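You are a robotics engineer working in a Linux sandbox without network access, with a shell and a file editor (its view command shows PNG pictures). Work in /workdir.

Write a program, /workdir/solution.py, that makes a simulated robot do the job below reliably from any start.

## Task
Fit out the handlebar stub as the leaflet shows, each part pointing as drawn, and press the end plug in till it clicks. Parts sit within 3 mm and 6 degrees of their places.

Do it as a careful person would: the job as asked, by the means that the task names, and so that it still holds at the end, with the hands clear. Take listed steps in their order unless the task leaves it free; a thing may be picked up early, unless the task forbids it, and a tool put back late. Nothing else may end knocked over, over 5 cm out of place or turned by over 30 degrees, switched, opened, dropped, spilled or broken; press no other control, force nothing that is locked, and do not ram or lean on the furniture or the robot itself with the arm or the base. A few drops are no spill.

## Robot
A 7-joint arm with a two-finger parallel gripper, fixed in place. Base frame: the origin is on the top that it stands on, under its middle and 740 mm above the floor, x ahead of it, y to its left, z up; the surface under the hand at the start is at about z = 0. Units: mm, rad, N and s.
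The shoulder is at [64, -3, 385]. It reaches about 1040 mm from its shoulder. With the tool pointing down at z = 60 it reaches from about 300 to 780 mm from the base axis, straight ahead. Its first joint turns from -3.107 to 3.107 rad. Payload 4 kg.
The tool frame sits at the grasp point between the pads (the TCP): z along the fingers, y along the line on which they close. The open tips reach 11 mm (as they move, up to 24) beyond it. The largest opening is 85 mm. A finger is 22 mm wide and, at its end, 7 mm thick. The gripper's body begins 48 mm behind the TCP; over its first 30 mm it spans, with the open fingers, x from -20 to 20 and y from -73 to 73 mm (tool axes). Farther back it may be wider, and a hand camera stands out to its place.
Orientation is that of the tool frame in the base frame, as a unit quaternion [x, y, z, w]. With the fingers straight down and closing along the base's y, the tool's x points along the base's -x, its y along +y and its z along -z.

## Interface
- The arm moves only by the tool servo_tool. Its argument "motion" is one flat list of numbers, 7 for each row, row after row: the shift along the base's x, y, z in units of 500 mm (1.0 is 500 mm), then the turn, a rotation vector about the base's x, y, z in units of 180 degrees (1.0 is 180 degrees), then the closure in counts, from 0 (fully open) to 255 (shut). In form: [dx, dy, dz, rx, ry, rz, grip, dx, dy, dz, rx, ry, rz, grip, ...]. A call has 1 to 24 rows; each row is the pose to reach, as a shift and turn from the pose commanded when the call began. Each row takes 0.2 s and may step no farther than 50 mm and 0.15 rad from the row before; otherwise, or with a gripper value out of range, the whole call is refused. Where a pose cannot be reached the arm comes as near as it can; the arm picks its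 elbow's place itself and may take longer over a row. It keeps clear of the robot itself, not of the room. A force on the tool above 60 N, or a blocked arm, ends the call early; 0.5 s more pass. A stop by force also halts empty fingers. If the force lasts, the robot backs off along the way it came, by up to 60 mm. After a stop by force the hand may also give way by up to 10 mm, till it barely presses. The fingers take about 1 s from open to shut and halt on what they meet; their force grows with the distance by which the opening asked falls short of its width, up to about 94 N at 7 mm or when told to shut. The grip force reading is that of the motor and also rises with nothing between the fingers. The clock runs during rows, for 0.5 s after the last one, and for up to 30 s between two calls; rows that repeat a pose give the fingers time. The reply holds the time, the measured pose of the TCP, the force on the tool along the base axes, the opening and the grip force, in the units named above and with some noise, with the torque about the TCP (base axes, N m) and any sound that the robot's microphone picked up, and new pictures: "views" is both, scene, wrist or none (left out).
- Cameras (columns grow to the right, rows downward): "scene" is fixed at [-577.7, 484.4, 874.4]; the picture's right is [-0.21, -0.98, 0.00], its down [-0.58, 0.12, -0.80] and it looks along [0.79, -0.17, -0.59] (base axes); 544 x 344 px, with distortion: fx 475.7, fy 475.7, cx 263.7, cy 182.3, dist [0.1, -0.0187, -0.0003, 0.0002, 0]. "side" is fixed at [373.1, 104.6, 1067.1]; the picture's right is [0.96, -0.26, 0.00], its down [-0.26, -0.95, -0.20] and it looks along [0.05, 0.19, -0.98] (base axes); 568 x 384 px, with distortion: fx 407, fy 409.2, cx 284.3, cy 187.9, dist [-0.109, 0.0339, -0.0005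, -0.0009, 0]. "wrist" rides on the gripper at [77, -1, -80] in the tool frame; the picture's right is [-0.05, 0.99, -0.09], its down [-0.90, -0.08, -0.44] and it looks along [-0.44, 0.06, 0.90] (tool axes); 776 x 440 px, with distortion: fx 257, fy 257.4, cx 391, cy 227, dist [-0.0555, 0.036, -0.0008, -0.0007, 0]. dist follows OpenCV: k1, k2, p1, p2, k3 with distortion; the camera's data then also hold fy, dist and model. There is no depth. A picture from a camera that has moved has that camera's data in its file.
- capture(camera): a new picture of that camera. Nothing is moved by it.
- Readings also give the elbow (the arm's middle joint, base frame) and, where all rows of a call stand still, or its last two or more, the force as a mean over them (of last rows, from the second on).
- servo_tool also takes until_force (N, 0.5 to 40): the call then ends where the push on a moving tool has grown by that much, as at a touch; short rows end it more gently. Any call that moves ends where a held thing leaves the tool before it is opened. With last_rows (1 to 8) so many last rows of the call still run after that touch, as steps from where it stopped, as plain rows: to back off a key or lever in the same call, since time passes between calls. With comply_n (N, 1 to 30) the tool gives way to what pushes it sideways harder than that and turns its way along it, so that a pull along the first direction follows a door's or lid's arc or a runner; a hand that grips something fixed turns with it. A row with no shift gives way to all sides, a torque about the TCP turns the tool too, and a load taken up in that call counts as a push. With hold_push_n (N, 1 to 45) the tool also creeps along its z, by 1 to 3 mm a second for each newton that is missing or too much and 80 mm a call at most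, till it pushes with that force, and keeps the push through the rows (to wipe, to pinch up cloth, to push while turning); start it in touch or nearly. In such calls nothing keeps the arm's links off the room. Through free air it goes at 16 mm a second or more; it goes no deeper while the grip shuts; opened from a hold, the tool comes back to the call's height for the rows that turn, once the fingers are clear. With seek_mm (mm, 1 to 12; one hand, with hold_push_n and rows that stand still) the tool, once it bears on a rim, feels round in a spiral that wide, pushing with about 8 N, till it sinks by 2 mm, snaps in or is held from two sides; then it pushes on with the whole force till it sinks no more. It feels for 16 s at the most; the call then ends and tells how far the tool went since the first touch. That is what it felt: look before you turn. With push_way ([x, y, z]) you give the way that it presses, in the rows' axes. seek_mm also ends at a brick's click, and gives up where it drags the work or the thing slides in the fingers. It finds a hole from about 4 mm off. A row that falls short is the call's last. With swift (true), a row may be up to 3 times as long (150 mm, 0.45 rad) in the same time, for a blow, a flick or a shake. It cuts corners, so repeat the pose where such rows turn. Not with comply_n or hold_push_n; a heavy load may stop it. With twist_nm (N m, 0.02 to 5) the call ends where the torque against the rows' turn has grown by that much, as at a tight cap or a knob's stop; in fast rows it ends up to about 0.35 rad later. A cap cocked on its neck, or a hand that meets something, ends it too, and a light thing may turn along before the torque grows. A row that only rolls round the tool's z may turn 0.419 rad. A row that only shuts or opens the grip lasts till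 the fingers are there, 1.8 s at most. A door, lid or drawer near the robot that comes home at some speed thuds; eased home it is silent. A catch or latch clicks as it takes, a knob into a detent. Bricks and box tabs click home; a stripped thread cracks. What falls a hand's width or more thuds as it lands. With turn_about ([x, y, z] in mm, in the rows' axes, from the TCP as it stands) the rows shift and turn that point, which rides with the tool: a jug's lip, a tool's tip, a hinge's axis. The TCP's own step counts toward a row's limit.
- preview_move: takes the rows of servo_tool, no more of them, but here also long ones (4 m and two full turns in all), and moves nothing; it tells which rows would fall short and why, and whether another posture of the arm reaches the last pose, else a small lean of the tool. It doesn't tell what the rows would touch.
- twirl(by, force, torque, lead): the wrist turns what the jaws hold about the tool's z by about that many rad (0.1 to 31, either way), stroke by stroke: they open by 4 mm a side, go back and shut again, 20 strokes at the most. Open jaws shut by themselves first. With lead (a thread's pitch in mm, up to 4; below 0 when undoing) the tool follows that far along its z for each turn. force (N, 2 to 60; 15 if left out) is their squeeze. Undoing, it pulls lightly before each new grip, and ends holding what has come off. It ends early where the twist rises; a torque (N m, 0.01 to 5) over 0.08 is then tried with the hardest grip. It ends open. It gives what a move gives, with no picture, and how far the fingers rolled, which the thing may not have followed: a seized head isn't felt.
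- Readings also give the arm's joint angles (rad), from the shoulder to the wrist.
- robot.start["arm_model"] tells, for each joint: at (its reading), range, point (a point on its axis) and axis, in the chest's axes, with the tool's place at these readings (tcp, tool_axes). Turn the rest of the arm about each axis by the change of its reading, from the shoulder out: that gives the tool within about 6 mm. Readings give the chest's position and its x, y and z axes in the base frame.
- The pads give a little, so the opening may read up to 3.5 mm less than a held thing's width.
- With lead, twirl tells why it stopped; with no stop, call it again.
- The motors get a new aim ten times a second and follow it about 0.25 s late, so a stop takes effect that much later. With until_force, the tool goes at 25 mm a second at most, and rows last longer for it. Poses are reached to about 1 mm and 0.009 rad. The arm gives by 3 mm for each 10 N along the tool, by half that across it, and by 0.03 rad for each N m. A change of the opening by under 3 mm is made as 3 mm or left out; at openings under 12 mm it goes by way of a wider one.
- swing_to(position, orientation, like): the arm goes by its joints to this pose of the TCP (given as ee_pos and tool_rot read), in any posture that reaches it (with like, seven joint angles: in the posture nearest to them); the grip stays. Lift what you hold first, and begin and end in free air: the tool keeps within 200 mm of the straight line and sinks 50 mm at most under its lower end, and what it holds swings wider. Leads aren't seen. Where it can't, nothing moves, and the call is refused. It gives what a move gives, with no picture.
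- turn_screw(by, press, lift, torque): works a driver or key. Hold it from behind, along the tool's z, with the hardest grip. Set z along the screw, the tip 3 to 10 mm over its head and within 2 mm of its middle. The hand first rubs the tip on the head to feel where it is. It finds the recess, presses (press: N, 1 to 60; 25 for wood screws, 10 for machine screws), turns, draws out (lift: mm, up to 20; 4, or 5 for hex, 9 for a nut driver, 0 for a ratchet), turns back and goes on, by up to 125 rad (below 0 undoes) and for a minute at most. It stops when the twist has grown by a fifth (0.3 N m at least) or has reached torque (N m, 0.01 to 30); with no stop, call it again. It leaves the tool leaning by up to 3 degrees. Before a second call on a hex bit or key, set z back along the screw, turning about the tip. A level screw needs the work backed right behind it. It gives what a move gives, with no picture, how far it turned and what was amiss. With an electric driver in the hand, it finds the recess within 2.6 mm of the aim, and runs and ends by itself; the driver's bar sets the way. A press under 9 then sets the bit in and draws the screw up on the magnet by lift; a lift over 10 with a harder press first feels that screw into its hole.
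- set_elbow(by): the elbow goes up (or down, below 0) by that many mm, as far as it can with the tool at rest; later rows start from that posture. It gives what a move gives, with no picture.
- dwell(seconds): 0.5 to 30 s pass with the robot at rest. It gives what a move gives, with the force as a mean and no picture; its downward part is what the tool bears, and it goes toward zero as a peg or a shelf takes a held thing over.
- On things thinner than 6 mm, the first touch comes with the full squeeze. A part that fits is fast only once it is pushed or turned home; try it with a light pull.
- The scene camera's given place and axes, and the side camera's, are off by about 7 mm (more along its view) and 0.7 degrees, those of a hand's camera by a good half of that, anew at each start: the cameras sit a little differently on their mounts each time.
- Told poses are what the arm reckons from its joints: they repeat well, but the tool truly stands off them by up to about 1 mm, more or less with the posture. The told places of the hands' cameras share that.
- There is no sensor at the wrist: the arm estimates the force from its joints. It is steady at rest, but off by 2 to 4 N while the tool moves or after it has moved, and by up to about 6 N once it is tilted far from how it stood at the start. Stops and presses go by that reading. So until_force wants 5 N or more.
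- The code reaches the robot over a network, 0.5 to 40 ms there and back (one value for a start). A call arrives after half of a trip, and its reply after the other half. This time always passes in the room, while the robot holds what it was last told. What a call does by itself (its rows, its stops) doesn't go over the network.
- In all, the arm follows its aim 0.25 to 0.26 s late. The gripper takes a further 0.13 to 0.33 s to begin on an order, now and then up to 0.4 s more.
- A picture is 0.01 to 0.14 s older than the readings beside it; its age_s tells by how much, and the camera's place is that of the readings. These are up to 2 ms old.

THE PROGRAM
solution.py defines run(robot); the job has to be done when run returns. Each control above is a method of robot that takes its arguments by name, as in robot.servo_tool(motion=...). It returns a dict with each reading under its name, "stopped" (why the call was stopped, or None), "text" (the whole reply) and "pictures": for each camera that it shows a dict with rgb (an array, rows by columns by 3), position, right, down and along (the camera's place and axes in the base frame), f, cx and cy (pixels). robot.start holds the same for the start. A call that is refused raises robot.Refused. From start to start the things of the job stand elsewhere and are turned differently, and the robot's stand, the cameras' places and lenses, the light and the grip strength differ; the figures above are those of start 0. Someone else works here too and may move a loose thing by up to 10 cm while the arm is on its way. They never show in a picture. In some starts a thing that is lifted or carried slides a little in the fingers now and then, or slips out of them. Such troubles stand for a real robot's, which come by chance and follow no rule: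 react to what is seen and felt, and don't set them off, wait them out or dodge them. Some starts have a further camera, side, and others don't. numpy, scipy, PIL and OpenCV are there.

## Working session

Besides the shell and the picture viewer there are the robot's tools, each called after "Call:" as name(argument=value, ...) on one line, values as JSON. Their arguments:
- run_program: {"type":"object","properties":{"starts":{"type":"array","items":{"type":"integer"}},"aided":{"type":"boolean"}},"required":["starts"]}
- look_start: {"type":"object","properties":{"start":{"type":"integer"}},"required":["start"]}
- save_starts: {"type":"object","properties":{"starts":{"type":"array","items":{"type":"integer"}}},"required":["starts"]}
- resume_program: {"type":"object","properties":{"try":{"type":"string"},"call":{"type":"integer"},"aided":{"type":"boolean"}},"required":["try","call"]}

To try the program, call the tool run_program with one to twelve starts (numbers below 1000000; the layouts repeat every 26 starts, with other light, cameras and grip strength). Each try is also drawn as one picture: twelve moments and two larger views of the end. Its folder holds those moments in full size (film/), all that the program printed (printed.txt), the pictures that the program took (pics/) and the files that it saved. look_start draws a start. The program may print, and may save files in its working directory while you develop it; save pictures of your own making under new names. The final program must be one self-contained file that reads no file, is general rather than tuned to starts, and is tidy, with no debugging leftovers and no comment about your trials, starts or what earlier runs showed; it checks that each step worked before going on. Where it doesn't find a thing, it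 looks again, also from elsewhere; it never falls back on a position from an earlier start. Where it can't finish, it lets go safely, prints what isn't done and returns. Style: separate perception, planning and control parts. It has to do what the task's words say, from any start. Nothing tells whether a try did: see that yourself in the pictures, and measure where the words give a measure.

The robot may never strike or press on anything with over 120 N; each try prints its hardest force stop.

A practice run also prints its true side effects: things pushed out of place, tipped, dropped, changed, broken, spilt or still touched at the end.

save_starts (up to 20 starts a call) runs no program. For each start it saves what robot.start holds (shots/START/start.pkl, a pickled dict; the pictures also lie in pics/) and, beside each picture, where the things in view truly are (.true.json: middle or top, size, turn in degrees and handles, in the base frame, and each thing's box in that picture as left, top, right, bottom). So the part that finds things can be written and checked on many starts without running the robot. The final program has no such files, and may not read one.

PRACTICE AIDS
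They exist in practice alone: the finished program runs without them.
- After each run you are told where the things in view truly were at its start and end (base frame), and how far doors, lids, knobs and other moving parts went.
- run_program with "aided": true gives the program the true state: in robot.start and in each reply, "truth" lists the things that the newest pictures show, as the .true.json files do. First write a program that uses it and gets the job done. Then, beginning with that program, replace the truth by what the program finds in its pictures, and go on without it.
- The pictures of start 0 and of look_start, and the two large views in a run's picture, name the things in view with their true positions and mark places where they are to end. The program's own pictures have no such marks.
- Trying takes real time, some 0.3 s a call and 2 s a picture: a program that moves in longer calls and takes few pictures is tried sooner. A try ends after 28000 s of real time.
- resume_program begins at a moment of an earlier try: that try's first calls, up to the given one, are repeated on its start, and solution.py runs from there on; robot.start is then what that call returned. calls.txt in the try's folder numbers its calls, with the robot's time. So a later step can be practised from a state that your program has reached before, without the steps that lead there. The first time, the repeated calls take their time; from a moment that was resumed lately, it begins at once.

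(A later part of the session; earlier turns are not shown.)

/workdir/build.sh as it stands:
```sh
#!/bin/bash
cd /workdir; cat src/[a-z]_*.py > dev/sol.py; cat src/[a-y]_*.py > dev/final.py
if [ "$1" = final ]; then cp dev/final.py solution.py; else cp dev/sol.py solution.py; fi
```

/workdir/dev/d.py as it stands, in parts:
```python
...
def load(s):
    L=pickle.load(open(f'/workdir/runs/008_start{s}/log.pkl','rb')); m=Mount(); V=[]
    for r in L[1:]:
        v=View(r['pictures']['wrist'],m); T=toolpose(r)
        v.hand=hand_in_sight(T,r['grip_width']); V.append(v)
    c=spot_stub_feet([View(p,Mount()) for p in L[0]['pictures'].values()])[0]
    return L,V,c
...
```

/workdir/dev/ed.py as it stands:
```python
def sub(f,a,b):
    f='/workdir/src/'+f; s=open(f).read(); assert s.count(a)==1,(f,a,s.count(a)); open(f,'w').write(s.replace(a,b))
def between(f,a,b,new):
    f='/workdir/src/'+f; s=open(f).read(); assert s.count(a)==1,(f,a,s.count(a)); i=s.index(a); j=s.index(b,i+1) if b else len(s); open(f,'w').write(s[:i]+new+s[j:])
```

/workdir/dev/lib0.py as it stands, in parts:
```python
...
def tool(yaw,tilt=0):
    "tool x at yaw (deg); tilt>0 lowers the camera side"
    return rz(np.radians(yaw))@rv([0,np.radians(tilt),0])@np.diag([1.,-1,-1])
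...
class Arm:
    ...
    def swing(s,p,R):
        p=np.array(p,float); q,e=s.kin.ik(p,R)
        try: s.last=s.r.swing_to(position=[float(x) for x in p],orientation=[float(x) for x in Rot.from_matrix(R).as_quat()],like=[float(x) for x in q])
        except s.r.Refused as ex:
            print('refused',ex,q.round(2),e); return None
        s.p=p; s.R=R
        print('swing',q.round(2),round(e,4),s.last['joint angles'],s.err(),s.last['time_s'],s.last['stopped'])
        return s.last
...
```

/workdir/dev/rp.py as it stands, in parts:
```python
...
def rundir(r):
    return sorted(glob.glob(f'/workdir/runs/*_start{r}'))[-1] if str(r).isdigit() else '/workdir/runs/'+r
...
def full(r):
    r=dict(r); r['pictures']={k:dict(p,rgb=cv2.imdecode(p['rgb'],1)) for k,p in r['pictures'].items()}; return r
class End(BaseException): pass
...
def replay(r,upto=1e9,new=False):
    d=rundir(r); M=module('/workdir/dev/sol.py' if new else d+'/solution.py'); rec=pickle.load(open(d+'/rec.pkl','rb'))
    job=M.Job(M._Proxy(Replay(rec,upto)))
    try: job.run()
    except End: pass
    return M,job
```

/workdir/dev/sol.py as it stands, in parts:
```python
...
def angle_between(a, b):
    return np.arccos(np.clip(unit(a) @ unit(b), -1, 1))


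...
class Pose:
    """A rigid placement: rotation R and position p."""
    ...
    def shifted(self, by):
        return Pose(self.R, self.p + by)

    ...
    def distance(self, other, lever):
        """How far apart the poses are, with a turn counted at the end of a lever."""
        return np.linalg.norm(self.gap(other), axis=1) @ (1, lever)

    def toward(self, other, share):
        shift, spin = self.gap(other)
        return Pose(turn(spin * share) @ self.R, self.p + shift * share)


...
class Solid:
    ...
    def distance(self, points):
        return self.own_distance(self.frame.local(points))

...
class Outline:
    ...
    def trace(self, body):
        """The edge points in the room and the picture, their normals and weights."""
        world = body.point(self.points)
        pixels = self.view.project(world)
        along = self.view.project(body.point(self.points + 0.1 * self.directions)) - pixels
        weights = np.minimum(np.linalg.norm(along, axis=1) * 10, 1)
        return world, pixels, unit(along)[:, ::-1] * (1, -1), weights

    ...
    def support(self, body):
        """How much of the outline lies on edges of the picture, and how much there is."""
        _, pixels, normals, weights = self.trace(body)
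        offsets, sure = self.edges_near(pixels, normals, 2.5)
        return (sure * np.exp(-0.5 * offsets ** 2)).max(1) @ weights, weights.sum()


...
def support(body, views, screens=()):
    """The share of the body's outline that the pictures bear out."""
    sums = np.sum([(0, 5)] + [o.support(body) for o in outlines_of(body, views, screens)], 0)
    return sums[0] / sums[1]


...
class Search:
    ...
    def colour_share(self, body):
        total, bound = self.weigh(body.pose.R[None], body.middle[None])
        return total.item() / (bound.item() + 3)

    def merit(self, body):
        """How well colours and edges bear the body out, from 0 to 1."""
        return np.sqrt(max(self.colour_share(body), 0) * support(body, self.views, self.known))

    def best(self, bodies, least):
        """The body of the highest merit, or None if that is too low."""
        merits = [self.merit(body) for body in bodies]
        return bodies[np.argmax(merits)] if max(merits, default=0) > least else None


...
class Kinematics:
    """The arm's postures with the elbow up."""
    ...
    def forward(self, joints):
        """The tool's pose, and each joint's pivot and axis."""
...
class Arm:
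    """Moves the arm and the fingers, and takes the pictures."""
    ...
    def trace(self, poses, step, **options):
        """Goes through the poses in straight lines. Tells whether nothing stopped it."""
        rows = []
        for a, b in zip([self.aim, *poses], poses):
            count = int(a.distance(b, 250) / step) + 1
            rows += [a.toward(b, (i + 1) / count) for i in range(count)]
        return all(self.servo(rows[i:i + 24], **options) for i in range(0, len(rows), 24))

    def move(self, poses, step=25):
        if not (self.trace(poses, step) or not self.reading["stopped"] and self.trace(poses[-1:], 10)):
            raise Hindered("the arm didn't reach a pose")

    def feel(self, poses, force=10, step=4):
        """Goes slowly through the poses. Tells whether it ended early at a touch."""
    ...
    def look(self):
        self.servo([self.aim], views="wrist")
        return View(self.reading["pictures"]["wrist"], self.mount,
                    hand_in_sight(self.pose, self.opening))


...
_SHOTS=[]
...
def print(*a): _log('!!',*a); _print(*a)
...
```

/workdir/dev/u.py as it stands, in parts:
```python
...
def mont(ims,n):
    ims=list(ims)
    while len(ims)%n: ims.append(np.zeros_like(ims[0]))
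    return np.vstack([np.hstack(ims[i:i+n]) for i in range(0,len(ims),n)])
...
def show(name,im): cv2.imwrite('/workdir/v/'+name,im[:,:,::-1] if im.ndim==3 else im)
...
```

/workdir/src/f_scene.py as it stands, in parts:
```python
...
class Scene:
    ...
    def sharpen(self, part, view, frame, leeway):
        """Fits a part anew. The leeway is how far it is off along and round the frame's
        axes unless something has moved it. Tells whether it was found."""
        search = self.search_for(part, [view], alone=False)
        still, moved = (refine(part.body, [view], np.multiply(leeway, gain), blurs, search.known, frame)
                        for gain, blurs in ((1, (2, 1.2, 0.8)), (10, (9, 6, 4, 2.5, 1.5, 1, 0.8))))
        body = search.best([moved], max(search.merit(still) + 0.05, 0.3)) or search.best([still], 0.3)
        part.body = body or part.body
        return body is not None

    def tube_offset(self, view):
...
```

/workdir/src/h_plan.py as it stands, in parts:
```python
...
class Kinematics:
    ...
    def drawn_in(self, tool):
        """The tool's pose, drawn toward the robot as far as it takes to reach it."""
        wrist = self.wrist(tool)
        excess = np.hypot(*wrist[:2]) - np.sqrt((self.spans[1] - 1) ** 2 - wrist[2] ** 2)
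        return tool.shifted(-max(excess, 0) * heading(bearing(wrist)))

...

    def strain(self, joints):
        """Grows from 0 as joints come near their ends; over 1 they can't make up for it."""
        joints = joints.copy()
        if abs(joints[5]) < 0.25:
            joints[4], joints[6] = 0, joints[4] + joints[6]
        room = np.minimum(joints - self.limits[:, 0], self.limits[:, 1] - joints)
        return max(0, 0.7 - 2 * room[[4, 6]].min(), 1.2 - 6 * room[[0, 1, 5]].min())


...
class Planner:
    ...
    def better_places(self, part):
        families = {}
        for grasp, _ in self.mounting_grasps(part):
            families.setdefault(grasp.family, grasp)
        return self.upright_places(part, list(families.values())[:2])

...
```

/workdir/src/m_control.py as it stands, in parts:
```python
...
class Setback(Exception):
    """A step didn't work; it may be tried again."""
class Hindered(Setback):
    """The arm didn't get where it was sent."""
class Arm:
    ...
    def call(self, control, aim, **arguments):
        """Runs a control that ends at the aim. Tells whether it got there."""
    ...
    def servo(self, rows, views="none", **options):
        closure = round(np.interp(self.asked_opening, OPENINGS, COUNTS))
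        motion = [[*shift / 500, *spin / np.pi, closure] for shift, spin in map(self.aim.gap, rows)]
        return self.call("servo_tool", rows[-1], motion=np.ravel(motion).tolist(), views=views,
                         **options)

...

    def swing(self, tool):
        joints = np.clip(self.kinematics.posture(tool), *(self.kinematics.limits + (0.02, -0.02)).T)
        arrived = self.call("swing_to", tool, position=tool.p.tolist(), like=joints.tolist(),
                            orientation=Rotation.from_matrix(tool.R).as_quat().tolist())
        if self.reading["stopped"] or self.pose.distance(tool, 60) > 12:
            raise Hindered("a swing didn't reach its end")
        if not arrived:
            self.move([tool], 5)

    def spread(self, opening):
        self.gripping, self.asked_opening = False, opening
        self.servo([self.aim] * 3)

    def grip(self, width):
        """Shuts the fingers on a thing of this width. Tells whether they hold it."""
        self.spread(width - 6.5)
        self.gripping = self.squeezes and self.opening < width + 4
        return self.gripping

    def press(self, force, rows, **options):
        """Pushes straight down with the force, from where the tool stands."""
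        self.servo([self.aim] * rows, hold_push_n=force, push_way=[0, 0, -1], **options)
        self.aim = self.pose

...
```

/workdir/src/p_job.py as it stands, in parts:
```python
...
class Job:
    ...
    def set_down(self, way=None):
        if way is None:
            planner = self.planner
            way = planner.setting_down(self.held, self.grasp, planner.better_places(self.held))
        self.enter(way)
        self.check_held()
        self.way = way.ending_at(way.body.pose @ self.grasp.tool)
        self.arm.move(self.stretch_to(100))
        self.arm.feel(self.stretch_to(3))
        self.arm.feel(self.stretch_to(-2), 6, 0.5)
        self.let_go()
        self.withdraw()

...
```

```bash
cd /workdir && cut -c1-230 runs/010_start5/log.txt | sed -n '1,8p;24,70p'; echo; grep -v '#' runs/010_start0/log.txt | cut -c1-200 | sed -n '9,40p'
```

```text
      #1 2s swing  -> [244.4, 235.9, 403.1] F [-1.0, -0.0, 0.0] w 85.2 0.0     
      #2 3s servo 1r [0.0, 0.0, 0.0] -> [244.5, 236.4, 403.1] F [-1.0, -0.0, 0.0] w 85.2 0.0 PIC    
      #3 7s swing  -> [301.3, 302.3, 403.4] F [-2.0, -2.0, -1.0] w 85.2 0.1     
      #4 8s servo 1r [0.0, 0.0, 0.0] -> [301.2, 302.1, 403.5] F [-2.0, -2.0, -1.0] w 85.2 0.0 PIC    
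      #5 13s swing  -> [187.0, 225.2, 343.2] F [-1.0, -0.0, 0.0] w 85.2 0.0     
      #6 13s servo 1r [0.0, 0.0, 0.0] -> [187.2, 225.3, 343.2] F [-1.0, -0.0, 0.0] w 85.2 0.1 PIC    
      #7 15s swing  -> [329.3, 264.4, 298.5] F [-1.0, -1.0, -2.0] w 85.2 0.0     
      #8 16s servo 1r [0.0, 0.0, 0.0] -> [328.8, 264.3, 298.7] F [-1.0, -1.0, -1.0] w 85.2 0.1 PIC    
    locate lock ring [487.9, 313.7, -9.0] yaw -0.1 up [0.0, -0.0, 1.0] 0.78 0.4s
    locate lock ring [568.6, 267.6, -9.0] yaw 0.0 up [0.0, -0.0, 1.0] 0.78 0.2s
    locate rubber grip [174.2, 218.1, -9.0] yaw 3.3 up [-0.0, -0.0, 1.0] 0.72 0.4s
    locate gear shifter [699.2, 320.1, -9.0] yaw 104.9 up [-0.0, -0.0, 1.0] 0.52 1.9s
    locate bell [617.1, 195.8, -9.0] yaw 166.5 up [0.0, -0.0, 1.0] 0.51 1.6s
    locate end plug [510.5, 364.6, 5.9] yaw -0.0 up [0.0, -0.0, 1.0] 0.74 0.2s
    locate brake lever [329.1, 331.4, -9.0] yaw -14.1 up [0.0, 0.0, 1.0] 0.57 2.2s
scene [345.7, 261.4, -5.4] yaw -2.6 up [0.0, 0.0, 1.0] 1.02 top 202.8 mount [4.3, 0.3, 12.5] 13s
PLAN gear shifter ('gear shifter', 'stub', '[((-34, 0, 7), 25, 180) open 50 n3 c0.00 at [697.0, 319.0, -5.0]]', '[((-34, 0, 7), 25, 180) open 41 n2 c0.20 at [346.0, 261.0, 17.0]]') 0.5s
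      #23 58s swing  -> [702.8, 281.1, 299.3] F [-2.0, 1.0, -0.0] w 85.2 0.1     
      #24 60s servo 3r [0.0, 0.0, 0.0] -> [702.9, 281.1, 299.7] F [-2.0, 1.0, 0.0] w 49.2 0.2     
      #25 62s servo 5r [1.3, 0.3, -77.8] -> [704.5, 280.3, 221.2] F [-0.0, -0.0, -1.0] w 49.2 0.1     
      #26 62s servo 1r [0.0, 0.0, 0.0] -> [704.6, 280.4, 221.7] F [-0.0, -0.0, -2.0] w 49.2 0.0 PIC    
    sharpen gear shifter True d [0.5, -0.4, 0.0] rot [0.0, 0.0, -0.1] col 0.69 sup 0.59 0.1s
      #27 64s servo 5r [2.1, 0.0, -100.0] -> [706.1, 280.8, 121.0] F [-1.0, 1.0, -3.0] w 49.2 0.1     
      #28 65s servo 1r [0.0, 0.0, 0.0] -> [706.1, 280.9, 121.6] F [-1.0, 1.0, -3.0] w 49.2 0.1 PIC    
    sharpen gear shifter True d [-0.1, 0.0, 0.0] rot [0.0, 0.0, 0.0] col 0.59 sup 0.54 0.1s
      #29 69s servo 17r [0.6, 0.2, -60.0] 10 -> [707.6, 281.3, 61.5] F [-1.0, -2.0, 2.0] w 49.2 0.0     
      #30 70s servo 1r [0.0, 0.0, 0.0] -> [707.5, 281.2, 61.6] F [-1.0, -2.0, 2.0] w 49.2 0.0 PIC    
    sharpen gear shifter True d [-0.0, 0.0, 0.0] rot [0.0, 0.0, 0.0] col 0.49 sup 0.49 0.1s
      #31 73s servo 11r [0.0, 0.0, -40.0] 10 -> [706.7, 281.1, 21.5] F [1.0, -2.0, 0.0] w 49.2 0.0     
      #32 74s servo 1r [0.0, 0.0, 0.0] -> [707.0, 281.1, 22.0] F [1.0, -1.0, 0.0] w 49.2 0.0 PIC    
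    sharpen gear shifter True d [-0.4, 0.1, 0.1] rot [0.0, 0.0, 0.1] col 0.41 sup 0.49 0.1s
      #33 76s servo 3r [0.0, 0.0, 0.0] -> [707.0, 281.1, 21.9] F [1.0, -1.0, 0.0] w 32.8 27.7     
      #34 80s servo 20r [-3.8, -0.8, 277.9] -> [703.0, 280.0, 300.3] F [-1.0, -1.0, -2.0] w 32.8 27.8     
      REFUSED swing_to it found no way there; nothing moved
!! gear shifter: a move was refused (it found no way there; nothing moved)
      #35 81s servo 1r [-0.3, -0.3, -0.1] -> [703.1, 279.9, 299.6] F [-1.0, -1.0, -3.0] w 32.8 27.9     
!! Traceback (most recent call last):
  File "solution.py", line 1921, in run
    try: _run(_Proxy(robot))
         ~~~~^^^^^^^^^^^^^^^
  File "solution.py", line 1871, in run
    Job(robot).run()
    ~~~~~~~~~~~~~~^^
  File "solution.py", line 1857, in run
    self.recover()
    ~~~~~~~~~~~~^^
  File "solution.py", line 1850, in recover
    self.set_down()
    ~~~~~~~~~~~~~^^
  File "solution.py", line 1769, in set_down
    self.enter(way)
    ~~~~~~~~~~^^^^^
  File "solution.py", line 1707, in enter
    self.arm.swing(way.poses[-1])
                   ^^^^^^^^^

scene [370.7, 320.0, -1.0] yaw 5.4 up [0.0, 0.0, 1.0] 0.949 top 192.7 mount [-3.1, 1.8, 12.8] 13s
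PLAN gear shifter ('gear shifter', 'stub', '[((-34, 0, 7), 25, 180) open 47 n2 c0.00 at [448.0, 243.0, -1.0]]', '[((-34, 0, 7), 25, 180) open 38 n2 c0.20 at [371.0, 320.0, 20.0]]') 0.6s
    sharpen gear shifter True d [0.4, 0.1, 0.0] rot [0.0, -0.0, 0.0] col 0.75 sup 0.59 0.1s
    sharpen gear shifter True d [0.2, 0.3, 0.0] rot [0.0, -0.0, -0.1] col 0.66 sup 0.54 0.1s
    sharpen gear shifter True d [0.2, 0.5, 0.1] rot [0.0, -0.0, 0.1] col 0.59 sup 0.48 0.1s
    sharpen gear shifter True d [0.5, 0.6, 0.1] rot [0.0, 0.0, -0.2] col 0.53 sup 0.48 0.1s
      REFUSED swing_to it found no way there; nothing moved
!! gear shifter: a move was refused (it found no way there; nothing moved)
    sharpen gear shifter True d [0.1, 0.3, 0.0] rot [-0.0, 0.0, -0.2] col 0.50 sup 0.49 0.1s
PLAN gear shifter ('gear shifter', 'stub', '[((0, 0, 7), 45, 0) open 48 n2 c0.00 at [397.0, 169.0, -1.0]]', '[((0, 0, 7), 45, 0) open 39 n2 c0.52 at [371.0, 320.0, 20.0]]') 0.5s
    sharpen gear shifter True d [-1.4, -2.4, 0.0] rot [-0.0, 0.0, 0.1] col 0.76 sup 0.54 0.1s
    sharpen gear shifter True d [-0.4, -0.1, 0.0] rot [-0.0, 0.0, 0.1] col 0.54 sup 0.56 0.1s
    sharpen gear shifter True d [-0.4, -0.7, 0.1] rot [-0.0, 0.0, -0.1] col 0.46 sup 0.50 0.1s
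    sharpen gear shifter False d [0.0, 0.0, 0.0] rot [0.0, 0.0, 0.0] col -0.06 sup 0.34 0.1s
    forget gear shifter
!! gear shifter: things aren't where they were
    locate gear shifter [396.2, 166.9, -1.1] yaw 59.2 up [-0.0, -0.0, 1.0] 0.58 0.9s
PLAN gear shifter ('gear shifter', 'stub', '[((0, 0, 7), 45, 0) open 48 n2 c0.00 at [396.0, 167.0, -1.0]]', '[((0, 0, 7), 45, 0) open 39 n2 c0.52 at [371.0, 320.0, 20.0]]') 0.5s
    sharpen gear shifter True d [-0.9, -0.6, 0.0] rot [-0.0, 0.0, 0.5] col 0.76 sup 0.56 0.1s
    sharpen gear shifter True d [-0.4, -0.1, 0.0] rot [-0.0, 0.0, 0.2] col 0.53 sup 0.56 0.1s
    sharpen gear shifter True d [0.0, -1.1, 0.1] rot [-0.0, 0.0, -0.2] col 0.46 sup 0.49 0.2s
    sharpen gear shifter False d [0.0, 0.0, 0.0] rot [0.0, 0.0, 0.0] col -0.02 sup 0.43 0.2s
    forget gear shifter
!! gear shifter: things aren't where they were
    locate gear shifter [396.1, 167.0, -1.1] yaw 59.1 up [-0.0, -0.0, 1.0] 0.57 0.9s
PLAN gear shifter ('gear shifter', 'stub', '[((0, 0, 7), 45, 0) open 48 n2 c0.00 at [396.0, 167.0, -1.0]]', '[((0, 0, 7), 45, 0) open 39 n2 c0.52 at [371.0, 320.0, 20.0]]') 0.5s
    sharpen gear shifter True d [-1.1, -0.9, 0.0] rot [-0.0, 0.0, 0.6] col 0.76 sup 0.56 0.1s
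    sharpen gear shifter True d [0.4, 0.1, 0.0] rot [-0.0, 0.0, 0.0] col 0.53 sup 0.57 0.1s
    sharpen gear shifter True d [-0.6, -0.8, 0.1] rot [-0.0, 0.0, 0.0] col 0.46 sup 0.50 0.2s
    sharpen gear shifter False d [0.0, 0.0, 0.0] rot [0.0, 0.0, 0.0] col -0.06 sup 0.38 0.1s
    forget gear shifter
!! gear shifter: things aren't where they were
```

```bash
cd /workdir && cat > dev/t12.py <<'E'
from rp import *
from sol import *
for r in ('010_start5','010_start0'):
    rec=pickle.load(open(rundir(r)+'/rec.pkl','rb')); kin=Kinematics(rec[0][2])
    for i,(n,k,res) in enumerate(rec):
        if isinstance(res,str):
            q0=np.array(rec[i-1][2]['joint angles']); q1=np.array(k['like']); print(r,q0.round(2),q1.round(2))
            print([ (kin.forward(q0+(q1-q0)*t)[0].p.round().tolist(), round(np.degrees(np.arccos(-kin.forward(q0+(q1-q0)*t)[0].R[2,2])))) for t in np.linspace(0,1,7)])
M,job=replay('010_start0',64)
from d import overlay
ims=[cv2.resize(s[1].rgb,(582,330)) for s in M._SHOTS[3:9]]
show('a.jpg',mont(ims,3))
E
python dev/t12.py
```

```text
010_start5 [ 0.22  1.12 -0.02  0.41 -0.41  1.62 -1.57] [1.16 0.16 0.   2.18 0.63 0.74 1.47]
[([703.0, 280.0, 299.0], 25), ([643.0, 319.0, 296.0], 15), ([573.0, 336.0, 296.0], 4), ([503.0, 334.0, 301.0], 6), ([435.0, 320.0, 305.0], 14), ([370.0, 296.0, 306.0], 21), ([306.0, 263.0, 299.0], 25)]
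010_start0 [ 0.34  0.26  0.07  2.1  -0.64  0.59 -1.79] [1.12 0.27 0.   2.08 0.63 0.66 1.63]
[([433.0, 211.0, 289.0], 25), ([397.0, 228.0, 276.0], 18), ([371.0, 239.0, 268.0], 13), ([354.0, 249.0, 265.0], 10), ([345.0, 262.0, 267.0], 12), ([340.0, 284.0, 276.0], 18), ([334.0, 317.0, 290.0], 25)]
gear shifter: a move was refused (it found no way there; nothing moved)
gear shifter: things aren't where they were
```

View /workdir/v/a.jpg

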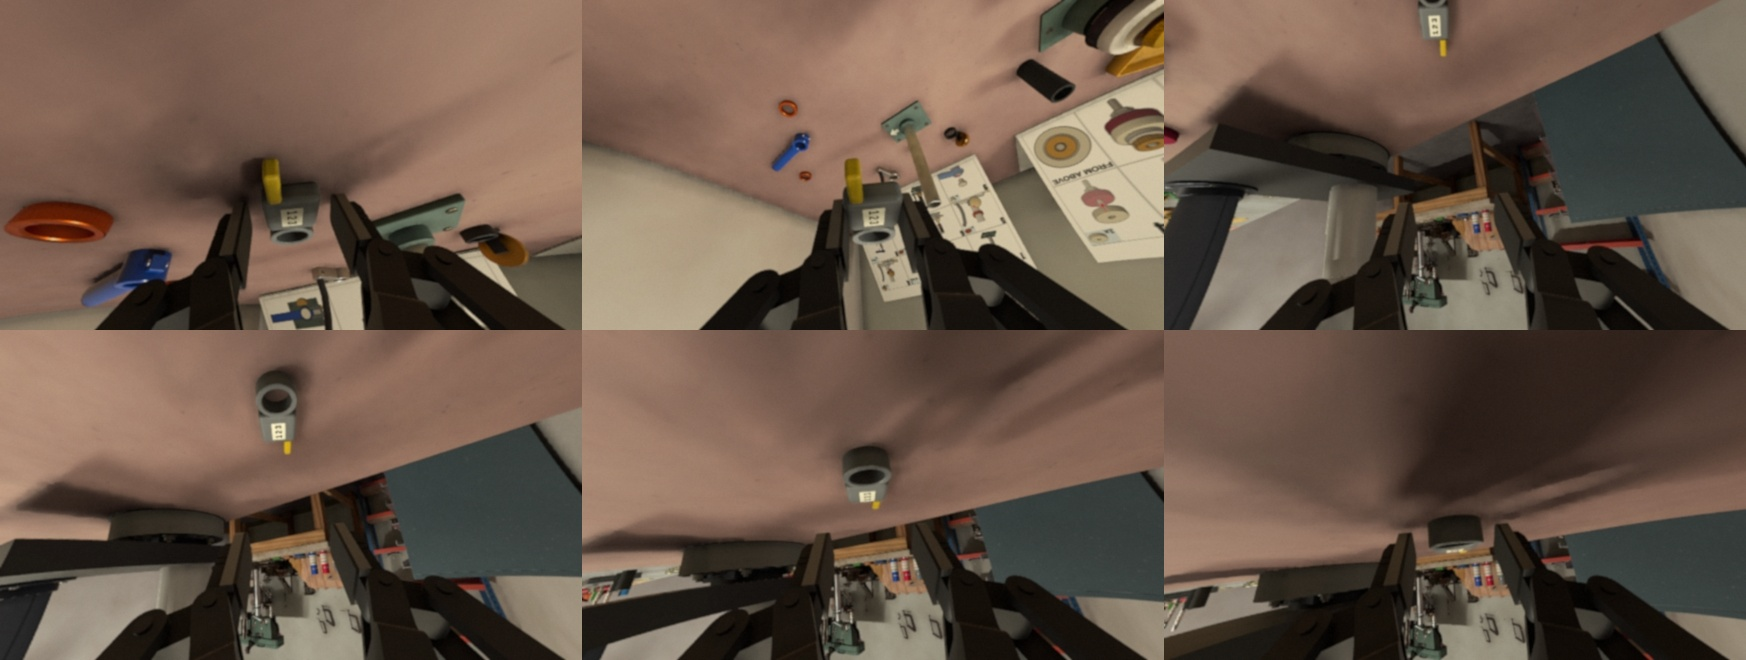

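```bash
cd /workdir && python - <<'E'
import sys; sys.path.insert(0,'dev')
from ed import *
sub('h_plan.py','''    def strain(self, joints):''','''    def legs(self, joints, tool):
        """Poses and postures that lead from the joints to the tool's pose without sinking."""
        start = self.forward(joints)[0]
        end = np.clip(self.posture(tool), *(self.limits + (0.02, -0.02)).T)
        legs = []
        for share in np.linspace(0, 1, 2 + int(np.abs(end - joints).max()))[1:-1]:
            posture = joints + share * (end - joints)
            pose = self.forward(posture)[0]
            tilt = angle_between(pose.R[2], start.R[2] + share * (tool.R[2] - start.R[2]))
            height = start.toward(tool, share).p[2] + 80 * tilt
            legs.append((self.drawn_in(pose.shifted((height - pose.p[2]) * Z)), posture))
        return legs + [(tool, end)]

    def strain(self, joints):''')
between('m_control.py','    def swing(self, tool):','    def press(','''    def swing(self, tool):
        for pose, joints in self.kinematics.legs(np.array(self.reading["joint angles"]), tool):
            self.call("swing_to", pose, position=pose.p.tolist(), like=joints.tolist(),
                      orientation=Rotation.from_matrix(pose.R).as_quat().tolist())
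            if self.reading["stopped"] or self.pose.distance(pose, 60) > 12:
                raise Hindered("a swing didn't reach its end")

    def spread(self, opening):
        self.gripping, self.asked_opening = False, opening
        self.servo([self.aim] * 3)

    def grip(self, width):
        """Shuts the fingers on a thing of this width. Tells whether they hold it."""
        self.spread(width - 8.5)
        self.gripping = self.squeezes and self.opening < width + 4
        return self.gripping

''')
sub('f_scene.py','''        body = search.best([moved], max(search.merit(still) + 0.05, 0.3)) or search.best([still], 0.3)
        part.body = body or part.body
        return body is not None
''','''        gain = np.diff([support(b, [view], search.known) + search.colour_share(b) / 2 for b in (still, moved)])
        body = moved if gain > 0.06 else still
        found = support(body, [view], search.known) > 0.27
        part.body = body if found else part.body
        return found
''')
sub('p_job.py','''planner.better_places(self.held))
''','''planner.better_places(self.held))
        if way is None:
            raise Setback("there is no place to set it down")
''')
E
./build.sh
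```

```text
(no output)
```

Call:
run_program(starts=[5,0])

```text
start 5: the program ran to its end; ended at 412 s after 185 calls; force stops 0; side effects: stub grip is still touched; picture: runs/011_start5/film.png
truly, at the start (base frame, mm): gear shifter middle [704.0, 291.0, 2.0], turned 104.0 degrees; brake lever middle [350.0, 326.0, 49.0], turned -14.0 degrees; brass bell middle [618.0, 208.0, 15.0], turned 166.0 degrees; lock ring middle [486.0, 313.0, 0.0], turned -165.0 degrees; rubber grip middle [175.0, 218.0, 44.0], turned -99.0 degrees; lock ring middle [566.0, 267.0, 0.0], turned 56.0 degrees; blue bar end middle [326.0, 68.0, 7.0], turned 14.0 degrees; end plug middle [509.0, 363.0, 7.0], turned -23.0 degrees; brass thumb nut middle [55.0, 263.0, 100.0], turned -2.0 degrees; clamping flange middle [55.0, 263.0, 88.0], turned -2.0 degrees; felt wheel middle [55.0, 263.0, 75.0], turned -2.0 degrees
truly, at the end (base frame, mm): gear shifter middle [316.0, 262.0, 25.0], turned -2.0 degrees; brake lever middle [368.0, 260.0, 86.0], turned -3.0 degrees; brass bell middle [346.0, 248.0, 69.0], turned -2.0 degrees; lock ring middle [346.0, 261.0, 67.0], turned -57.0 degrees; rubber grip middle [345.0, 263.0, 360.0], turned -106.0 degrees; lock ring middle [566.0, 267.0, 0.0], turned 56.0 degrees; blue bar end middle [326.0, 68.0, 7.0], turned 14.0 degrees; end plug middle [509.0, 363.0, 7.0], turned -23.0 degrees; brass thumb nut middle [55.0, 263.0, 100.0], turned -2.0 degrees; clamping flange middle [55.0, 263.0, 88.0], turned -2.0 degrees; felt wheel middle [55.0, 263.0, 75.0], turned -2.0 degrees; worn wheel middle [55.0, 263.0, 58.0], turned -2.0 degrees; handlebar leaflet middle [488.0, 564.0, 133.0], turned -2.0 degrees
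rubber grip: it slipped out of the fingers
rubber grip: it stuck on the tube
rubber grip: there is no place to set it down
rubber grip: there is no place to set it down
rubber grip: there is no place to set it down
rubber grip: there is no place to set it down

start 0: the program ran to its end; ended at 170 s after 78 calls; force stops 0; side effects: none; picture: runs/011_start0/film.png
truly, at the start (base frame, mm): gear shifter middle [436.0, 219.0, 7.0], turned 64.0 degrees; brake lever middle [479.0, 441.0, 50.0], turned -68.0 degrees; brass bell middle [288.0, 412.0, 19.0], turned -139.0 degrees; lock ring middle [657.0, 321.0, 5.0], turned -64.0 degrees; rubber grip middle [143.0, 333.0, 45.0], turned 31.0 degrees; lock ring middle [538.0, 163.0, 5.0], turned 38.0 degrees; blue bar end middle [617.0, 238.0, 11.0], turned 12.0 degrees; end plug middle [382.0, 394.0, 11.0], turned -112.0 degrees; brass thumb nut middle [83.0, 282.0, 110.0], turned 6.0 degrees; clamping flange middle [83.0, 282.0, 97.0], turned 6.0 degrees; felt wheel middle [83.0, 282.0, 83.0], turned 6.0 degrees; worn wheel middle [83.0, 282.0, 65.0], turned 6.0 degrees; arbor shaft middle [83.0, 282.0, 62.0], turned 6.0 degrees
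truly, at the end (base frame, mm): gear shifter middle [344.0, 318.0, 27.0], turned 5.0 degrees; brake lever middle [484.0, 189.0, 11.0], turned -23.0 degrees; brass bell middle [288.0, 412.0, 19.0], turned -139.0 degrees; lock ring middle [657.0, 321.0, 5.0], turned -64.0 degrees; rubber grip middle [143.0, 333.0, 45.0], turned 31.0 degrees; lock ring middle [538.0, 163.0, 5.0], turned 38.0 degrees; blue bar end middle [624.0, 222.0, 11.0], turned 45.0 degrees; end plug middle [382.0, 394.0, 11.0], turned -112.0 degrees; handlebar leaflet middle [461.0, 635.0, 136.0], turned 5.0 degrees
brake lever: it slipped out of the fingers
brake lever: the hand has no way to it
brake lever: the hand has no way to it
brake lever: the hand has no way to it
brake lever: the hand has no way to it
brake lever: the hand has no way to it
```

```bash
cd /workdir && grep -v 'PIC\|swing\|locate' runs/011_start5/log.txt | cut -c1-150 | sed 's/  */ /g' | awk '/rim/{n=6} n>0{print;n--;next} /tube|sharp|!!|PLAN|stopped/{print}' | sed -n '1,200p' | grep -v 'd \[-\?0\.[0-4], -\?0\.[0-4], -\?0\.[0-4]\]'; echo; tail -22 runs/011_start0/log.txt | cut -c1-260 | sed 's/  */ /g' | head -3;  grep -B3 -A3 slipped runs/011_start0/log.txt | cut -c1-260 | sed 's/  */ /g'
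```

```text
PLAN gear shifter ('gear shifter', 'stub', '[((-34, 0, 7), 25, 180) open 50 n3 c0.00 at [697.0, 319.0, -6.0]]', '[((-34, 0, 7), 25, 180) open 41 n2 c0
 sharpen gear shifter True d [0.0, 0.5, 0.1] rot [0.0, 0.0, 0.2] col 0.42 sup 0.48 0.2s
 tube [0.28, 0.16, 0.34]
 tube [0.0, 0.0, -0.0]
 rim 228.9 end [306.2, 263.1, 43.6]
 #46 102s servo 14r [0.0, 0.0, -11.0] 9 -> [306.4, 263.7, 222.0] F [-1.0, -1.0, 0.0] w 33.2 31.2 
 #47 108s servo 24r [0.0, 0.0, -95.6] 12 -> [306.0, 263.1, 126.9] F [-0.0, 0.0, -1.0] w 32.8 31.2 
 #48 112s servo 20r [0.0, 0.0, -79.7] 12 -> [306.6, 262.9, 46.4] F [-2.0, -1.0, 0.0] w 32.8 30.4 
 #49 115s servo 10r [0.0, 0.0, -5.0] 6 -> [306.4, 262.6, 44.3] F [-1.0, -1.0, 1.0] w 32.8 30.7 touch 
 #50 116s servo 8r [-0.2, 0.5, -2.7] 6 -> [306.4, 262.6, 44.3] F [-1.0, -0.0, 1.0] w 32.8 31.0 touch 
PLAN brake lever ('brake lever', 'stub', '[((53, 0, 90), -20, 180) open 28 n2 c0.00 at [330.0, 331.0, -6.0]]', '[((53, 0, 90), -20, 180) open 19 n2 c0
 tube [0.08, 0.02, -0.01]
 tube [0.08, -0.0, 0.01]
 rim 308.0 end [404.9, 258.7, 137.0]
 #72 157s servo 14r [0.0, 0.0, -11.0] 9 -> [404.8, 258.6, 301.0] F [-0.0, -0.0, -0.0] w 10.8 28.0 
 #73 163s servo 24r [0.0, 0.0, -94.2] 12 -> [404.8, 259.2, 207.2] F [-0.0, 0.0, -0.0] w 10.8 28.5 
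 #74 166s servo 17r [0.0, 0.0, -66.8] 12 -> [404.5, 259.0, 139.5] F [-3.0, 1.0, 1.0] w 10.8 28.0 
 #75 169s servo 11r [0.0, 0.0, -5.0] 6 -> [405.1, 259.1, 137.2] F [-3.0, 0.0, 6.0] w 10.8 28.1 
 #76 171s servo 3r [0.0, 0.0, 0.0] -> [405.2, 259.0, 137.1] F [-3.0, 0.0, 1.0] w 19.6 0.1 
PLAN bell ('bell', 'stub', '[((0, 0, 6), 45, 105) open 49 n2 c0.00 at [615.0, 196.0, -6.0]]', '[((0, 0, 6), 45, 105) open 40 n2 c0.20 at [346.0, 261.0
 sharpen bell True d [-0.9, -0.2, 0.9] rot [-0.1, 2.5, -0.3] col 0.58 sup 0.60 0.1s
 tube [0.06, -0.65, 1.25]
 tube [-0.13, -0.27, 1.15]
 rim 228.8 end [343.2, 271.9, 74.2]
 #101 225s servo 14r [0.0, 0.0, -11.0] 9 -> [343.5, 271.8, 231.7] F [-3.0, 1.0, 2.0] w 30.0 27.9 touch 
 #102 227s servo 14r [-0.3, 0.1, -9.9] 9 -> [343.6, 272.0, 231.7] F [-3.0, 1.0, 2.0] w 30.0 27.5 touch 
 #103 237s servo 3r [0.0, 0.0, 0.0] 8 4 -> [343.5, 269.3, 151.4] F [-3.0, -0.0, 2.0] w 30.0 27.8 [0.1, -3.0, -80.2]
 #104 242s servo 19r [0.0, 0.0, -74.2] 12 -> [343.5, 268.8, 77.3] F [-4.0, 2.0, 1.0] w 30.0 27.5 
 #105 244s servo 11r [0.0, 0.0, -5.0] 6 -> [343.7, 269.2, 74.3] F [-5.0, 2.0, 6.0] w 30.0 28.0 
 sharpen bell True d [-0.6, -0.8, 1.7] rot [0.0, -0.0, 3.4] col 0.52 sup 0.58 0.1s
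PLAN lock ring ('lock ring', 'stub', '[((0, 0, 5), 45, 0) open 51 n2 c0.00 at [487.0, 313.0, -6.0]]', '[((0, 0, 5), 45, 0) open 42 n2 c0.20 at [346.0,
 sharpen lock ring True d [-0.2, 0.7, 0.0] rot [-0.0, -0.0, -0.0] col 0.07 sup 0.73 0.0s
 sharpen lock ring True d [-0.3, 0.7, 0.0] rot [0.0, -0.0, -0.0] col -0.09 sup 0.72 0.1s
 tube [-0.06, -0.74, 1.37]
 sharpen lock ring True d [1.3, -0.5, -1.2] rot [-0.0, 0.9, 0.4] col 0.03 sup 0.51 0.1s
 tube [-0.42, 0.19, 1.29]
 rim 229.4 end [352.5, 264.4, 132.0]
 #130 306s servo 14r [0.0, 0.0, -11.0] 9 -> [351.9, 264.1, 222.5] F [-5.0, -0.0, 2.0] w 32.8 34.4 
 #131 311s servo 22r [0.0, 0.0, -87.4] 12 -> [351.5, 263.9, 134.4] F [-4.0, 1.0, 3.0] w 32.8 34.2 
 #132 314s servo 11r [0.0, 0.0, -5.0] 6 -> [351.5, 264.1, 130.1] F [-4.0, 1.0, 3.0] w 32.8 33.9 
 #133 316s servo 3r [0.0, 0.0, 0.0] -> [352.6, 263.8, 130.3] F [-2.0, 0.0, 2.0] w 41.6 0.0 
 #134 319s servo 13r [0.1, -0.6, 169.4] -> [352.6, 263.4, 299.8] F [-2.0, -0.0, -1.0] w 41.6 0.1 
PLAN rubber grip ('rubber grip', 'stub', '[((0, 0, 84), 5, 0) open 50 n2 c0.00 at [175.0, 218.0, -6.0]]', '[((0, 0, 84), 5, 0) open 41 n2 c0.20 at [34
 sharpen rubber grip True d [-0.5, 0.2, -0.0] rot [0.0, -0.0, -0.0] col 0.83 sup 0.78 0.1s
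 #147 341s servo 19r [0.4, -0.1, 277.8] -> [175.1, 218.1, 229.1] F [-2.0, -2.0, -1.0] w 23.6 0.1 stopped in row 10: the held thing left the too
!! rubber grip: it slipped out of the fingers
PLAN rubber grip ('rubber grip', 'stub', '[((0, 0, 84), 5, 0) open 50 n2 c0.00 at [174.0, 221.0, -6.0]]', '[((0, 0, 84), 5, 0) open 41 n2 c0.20 at [34
 sharpen rubber grip True d [0.4, 3.3, 0.7] rot [-0.6, 0.6, 1.2] col 0.65 sup 0.41 0.1s
 tube [-0.25, 0.08, 0.08]
 tube [0.0, 0.0, -0.0]
 rim 302.9 end [347.7, 263.2, 170.6]
 #177 400s servo 14r [0.0, 0.0, -11.0] 9 -> [347.9, 263.7, 299.2] F [-1.0, -0.0, 7.0] w 24.8 4.2 
 #178 402s servo 6r [-0.2, -0.5, -3.3] 9 -> [347.8, 263.7, 296.0] F [-0.0, -1.0, 6.0] w 24.8 4.4 
 #179 403s servo 24r [0.0, 0.0, -94.6] 12 -> [347.6, 262.9, 282.7] F [-0.0, 1.0, -2.0] w 24.8 4.1 touch 
 #180 405s servo 24r [0.1, 0.2, -93.5] 12 -> [348.7, 263.2, 276.2] F [-2.0, 1.0, -1.0] w 24.8 3.3 touch 
 #181 406s servo 24r [-0.9, -0.0, -91.2] 12 -> [347.2, 263.5, 270.7] F [-3.0, -1.0, -1.0] w 24.4 3.9 touch 
!! rubber grip: it stuck on the tube
!! rubber grip: there is no place to set it down
!! rubber grip: there is no place to set it down
!! rubber grip: there is no place to set it down
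!! rubber grip: there is no place to set it down

 #68 150s swing -> [411.2, 431.8, 329.0] F [0.0, -1.0, -1.0] w 0.0 72.6 
 #69 150s servo 1r [0.0, 0.0, 0.0] -> [411.3, 431.9, 328.9] F [0.0, -1.0, -1.0] w 0.0 72.8 PIC 
 #70 153s swing -> [448.3, 469.5, 330.9] F [-2.0, -1.0, -1.0] w 0.0 72.8 
 sharpen brake lever True d [0.1, 0.1, 0.0] rot [-0.0, 0.0, 0.1] col 0.80 sup 0.67 0.2s
 #64 140s servo 3r [0.0, 0.0, 0.0] -> [490.7, 410.1, 98.7] F [-1.0, -1.0, -0.0] w 10.0 93.9 
 #65 144s servo 19r [-0.2, -0.1, 263.1] -> [490.6, 409.7, 342.9] F [-2.0, -2.0, -1.0] w 0.0 40.0 thud stopped in row 18: the held thing left the tool; the commanded pose is now the measured one 
!! brake lever: it slipped out of the fingers
 forget brake lever
 #66 145s servo 2r [0.0, 0.0, 19.2] -> [490.7, 409.8, 362.1] F [-2.0, -2.0, -1.0] w 0.0 72.1 
 #67 148s swing -> [450.7, 423.0, 347.9] F [-0.0, -1.0, -1.0] w 0.0 72.5 
```

```bash
cd /workdir && cat > dev/pics.py <<'E'
"""pics.py run n1 n2 ... : montage of the wrist pictures of these calls (cropped unless FULL)"""
from rp import *
import os
rec=[r for r in pickle.load(open(rundir(sys.argv[1])+'/rec.pkl','rb')) if not isinstance(r[2],str)]
ims=[]
for n in map(int,sys.argv[2:]):
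    while 'wrist' not in rec[n][2]['pictures']: n-=1
    im=full(rec[n][2])['pictures']['wrist']['rgb']; im=(255*(im/255.)**float(os.environ.get('G',0.6))).astype(np.uint8)
    im=cv2.resize(im,(582,330)) if os.environ.get('FULL') else cv2.resize(im[130:390,270:530],(440,440),interpolation=cv2.INTER_CUBIC)
    cv2.putText(im,str(n),(4,16),0,0.6,(255,255,0),2); ims.append(im)
show('a.jpg',mont(ims,3 if os.environ.get('FULL') else min(4,len(ims))))
E
python dev/pics.py 011_start5 167 173 175; sed -n '/#165/,/#183/p' runs/011_start5/log.txt | cut -c1-150| sed 's/  */ /g'
```

```text
 #165 379s servo 16r [-0.4, -0.0, -60.0] 10 -> [174.8, 220.8, 134.0] F [-2.0, 0.0, 0.0] w 49.6 0.1 
 #166 380s servo 1r [0.0, 0.0, 0.0] -> [174.9, 220.9, 134.2] F [-2.0, 0.0, 0.0] w 49.6 0.0 PIC 
 sharpen rubber grip True d [-0.3, 0.1, -0.0] rot [-0.0, -0.0, 0.0] col 0.85 sup 0.74 0.1s
 #167 383s servo 11r [-0.3, 0.1, -40.0] 10 -> [174.0, 220.4, 93.6] F [-1.0, 1.0, 0.0] w 49.6 0.1 
 #168 383s servo 1r [0.0, 0.0, 0.0] -> [174.1, 220.4, 93.8] F [-1.0, 1.0, 0.0] w 49.6 0.0 PIC 
 sharpen rubber grip True d [-0.2, 0.0, 0.0] rot [-0.0, -0.0, 0.0] col 0.90 sup 0.71 0.1s
 #169 385s servo 3r [0.0, 0.0, 0.0] -> [174.2, 220.3, 94.3] F [-2.0, 1.0, 2.0] w 24.8 3.6 
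 #170 390s servo 19r [-0.3, -0.3, 277.8] -> [174.3, 219.9, 372.6] F [1.0, -1.0, -0.0] w 24.8 4.0 
 #171 391s swing -> [347.1, 261.3, 371.9] F [-1.0, -1.0, -0.0] w 24.8 4.3 
 #172 393s servo 4r [0.0, 0.0, -35.0] -> [346.6, 260.7, 336.5] F [-1.0, -0.0, 1.0] w 24.8 4.2 
 #173 393s servo 1r [0.0, 0.0, 0.0] -> [346.6, 260.7, 337.0] F [-1.0, -0.0, 1.0] w 24.8 3.4 PIC 
 sharpen rubber grip True d [0.4, 3.3, 0.7] rot [-0.6, 0.6, 1.2] col 0.65 sup 0.41 0.1s
 tube [-0.25, 0.08, 0.08]
 #174 395s servo 4r [0.5, 2.1, -28.9] -> [347.5, 262.8, 307.6] F [-1.0, -1.0, 1.0] w 24.8 3.9 
 #175 396s servo 1r [0.0, 0.0, 0.0] -> [347.3, 262.7, 307.7] F [-1.0, -1.0, 1.0] w 24.8 4.4 PIC 
 sharpen rubber grip True d [0.0, 0.0, -0.0] rot [0.0, 0.0, -0.0] col 0.66 sup 0.41 0.1s
 tube [0.0, 0.0, -0.0]
 #176 397s servo 1r [0.3, -0.1, -1.1] -> [347.2, 263.0, 306.6] F [-1.0, -1.0, 1.0] w 24.8 3.7 
 rim 302.9 end [347.7, 263.2, 170.6]
 #177 400s servo 14r [0.0, 0.0, -11.0] 9 -> [347.9, 263.7, 299.2] F [-1.0, -0.0, 7.0] w 24.8 4.2 
 #178 402s servo 6r [-0.2, -0.5, -3.3] 9 -> [347.8, 263.7, 296.0] F [-0.0, -1.0, 6.0] w 24.8 4.4 
 #179 403s servo 24r [0.0, 0.0, -94.6] 12 -> [347.6, 262.9, 282.7] F [-0.0, 1.0, -2.0] w 24.8 4.1 touch 
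 #180 405s servo 24r [0.1, 0.2, -93.5] 12 -> [348.7, 263.2, 276.2] F [-2.0, 1.0, -1.0] w 24.8 3.3 touch 
 #181 406s servo 24r [-0.9, -0.0, -91.2] 12 -> [347.2, 263.5, 270.7] F [-3.0, -1.0, -1.0] w 24.4 3.9 touch 
 #182 407s servo 24r [0.5, -0.3, -93.2] 12 -> [347.8, 263.0, 267.4] F [-3.0, -0.0, -0.0] w 24.4 3.4 touch 
 #183 409s servo 24r [-0.1, 0.2, -93.8] 12 -> [347.9, 263.4, 266.3] F [0.0, -1.0, -1.0] w 24.4 3.2 touch 
```

View /workdir/v/a.jpg

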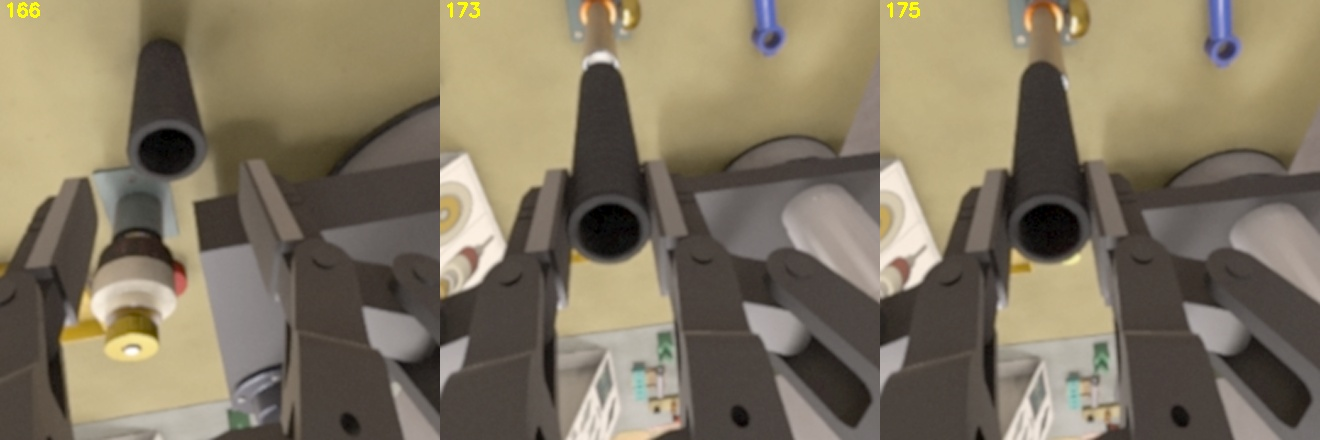

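```bash
cd /workdir && python - <<'E'
import pickle
rec=[r for r in pickle.load(open('runs/011_start5/rec.pkl','rb')) if not isinstance(r[2],str)]
print(rec[171][1]['orientation'])
open('dev/exp1.py','w').write('''
def _run(robot):
    arm=Arm(robot); arm.asked_opening=49.6; P=arm.pose; W=31*1.02
    def tr():
        arm.look(); return [(t['centre'],t.get('tilt')) for t in arm.reading['truth']['things'] if 'grip' in t['name']] if isinstance(arm.reading['truth'],dict) else [{k:t[k] for k in t if k in('centre','size','tilt')} for t in arm.reading['truth'] if 'grip' in t['name']]
    for sq in SQ:
        arm.spread(W-sq); a=(arm.opening,arm.reading['grip_force'])
        ok=arm.trace([P.shifted(10*Z)],5); t=tr()
        print(sq,round(W-sq,1),a,(arm.opening,arm.reading['grip_force']),arm.reading['stopped'],t)
        if sq!=SQ[-1]:
            arm.trace([P],5); arm.spread(45)
    arm.move([P.shifted(278*Z)],15)
    T=Pose(Rotation.from_quat(%s).as_matrix(),(346.8,260.9,372))
    arm.swing(T); arm.move([T.shifted(-64*Z)],12); print(arm.height,tr())
    for z in (296,280,230,172):
        s=arm.feel([Pose(T.R,(346.8,260.9,z))],9,1.5); print(s,arm.height,arm.reading['wrist_force'],arm.opening,arm.reading['grip_force'],tr())
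    arm.spread(42); print(arm.heard,tr())
'''%rec[171][1]['orientation'])
E
(cat dev/sol.py; echo "SQ=(0,0.5,1,2,3,4.5,1.4)"; cat dev/exp1.py) > solution.py
```

```text
[0.9987621686112977, -0.023905639433623675, -0.04360689802291956, -0.0010437427585029177]
```

Call:
resume_program(try="011_start5", call=168, aided=true)

```text
start 5: the program ran to its end; ended at 436 s after 36 calls; force stops 0; side effects: stub grip is still touched; picture: runs/012_start5/film.png
truly, at the start (base frame, mm): gear shifter middle [704.0, 291.0, 2.0], turned 104.0 degrees; brake lever middle [350.0, 326.0, 49.0], turned -14.0 degrees; brass bell middle [618.0, 208.0, 15.0], turned 166.0 degrees; lock ring middle [486.0, 313.0, 0.0], turned -165.0 degrees; rubber grip middle [175.0, 218.0, 44.0], turned -99.0 degrees; lock ring middle [566.0, 267.0, 0.0], turned 56.0 degrees; blue bar end middle [326.0, 68.0, 7.0], turned 14.0 degrees; end plug middle [509.0, 363.0, 7.0], turned -23.0 degrees; brass thumb nut middle [55.0, 263.0, 100.0], turned -2.0 degrees; clamping flange middle [55.0, 263.0, 88.0], turned -2.0 degrees; felt wheel middle [55.0, 263.0, 75.0], turned -2.0 degrees
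truly, at the end (base frame, mm): gear shifter middle [316.0, 262.0, 25.0], turned -2.0 degrees; brake lever middle [368.0, 260.0, 86.0], turned -3.0 degrees; brass bell middle [346.0, 248.0, 69.0], turned -2.0 degrees; lock ring middle [346.0, 261.0, 67.0], turned -57.0 degrees; rubber grip middle [218.0, 240.0, 326.0], turned 119.0 degrees; lock ring middle [566.0, 267.0, 0.0], turned 56.0 degrees; blue bar end middle [326.0, 68.0, 7.0], turned 14.0 degrees; end plug middle [509.0, 363.0, 7.0], turned -23.0 degrees; brass thumb nut middle [55.0, 263.0, 100.0], turned -2.0 degrees; clamping flange middle [55.0, 263.0, 88.0], turned -2.0 degrees; felt wheel middle [55.0, 263.0, 75.0], turned -2.0 degrees; worn wheel middle [55.0, 263.0, 58.0], turned -2.0 degrees; arbor shaft middle [55.0, 263.0, 55.0], turned -2.0 degrees
0 31.6 (32.4, 0.0) (32.4, 0.1) None [{'centre': [174.0, 220.0, 44.0], 'size': [32.0, 32.0, 98.0], 'tilt': 0}]
0.5 31.1 (31.6, 0.8) (31.6, 1.0) None [{'centre': [174.0, 220.0, 54.0], 'size': [32.0, 32.0, 98.0], 'tilt': 0}]
1 30.6 (31.6, 0.3) (31.6, 0.2) None [{'centre': [173.0, 220.0, 54.0], 'size': [32.0, 32.0, 98.0], 'tilt': 0}]
2 29.6 (30.4, 0.9) (30.4, 1.4) None [{'centre': [174.0, 220.0, 54.0], 'size': [32.0, 32.0, 98.0], 'tilt': 0}]
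3 28.6 (29.6, 1.2) (29.6, 1.5) None [{'centre': [174.0, 220.0, 54.0], 'size': [32.0, 32.0, 98.0], 'tilt': 0}]
4.5 27.1 (28.0, 1.6) (28.0, 2.0) None [{'centre': [174.0, 220.0, 53.0], 'size': [32.0, 32.0, 98.0], 'tilt': 0}]
1.4 30.2 (31.2, 0.7) (31.2, 0.7) None [{'centre': [174.0, 221.0, 53.0], 'size': [32.0, 32.0, 98.0], 'tilt': 0}]
Traceback (most recent call last):
  File "solution.py", line 1936, in run
    try: _run(_Proxy(robot))
         ~~~~^^^^^^^^^^^^^^^
  File "solution.py", line 1955, in _run
    arm.swing(T); arm.move([T.shifted(-64*Z)],12); print(arm.height,tr())
    ~~~~~~~~~^^^
  File "solution.py", line 1620, in swing
    self.call("swing_to", pose, position=pose.p.tolist(), like=joints.tolist(),
    ~~~~~~~~~^^^^^^^^^^^^^^^^^^^^^^^^^^^^^^^^^^^^^^^^^^^^^^^^^^^^^^^^^^^^^^^^^^
  File "solution.py", line 1579, in call
    raise Hindered(f"a move was refused ({refusal})") from None
<run_path>.Hindered: a move was refused (it found no way there; nothing moved)
```

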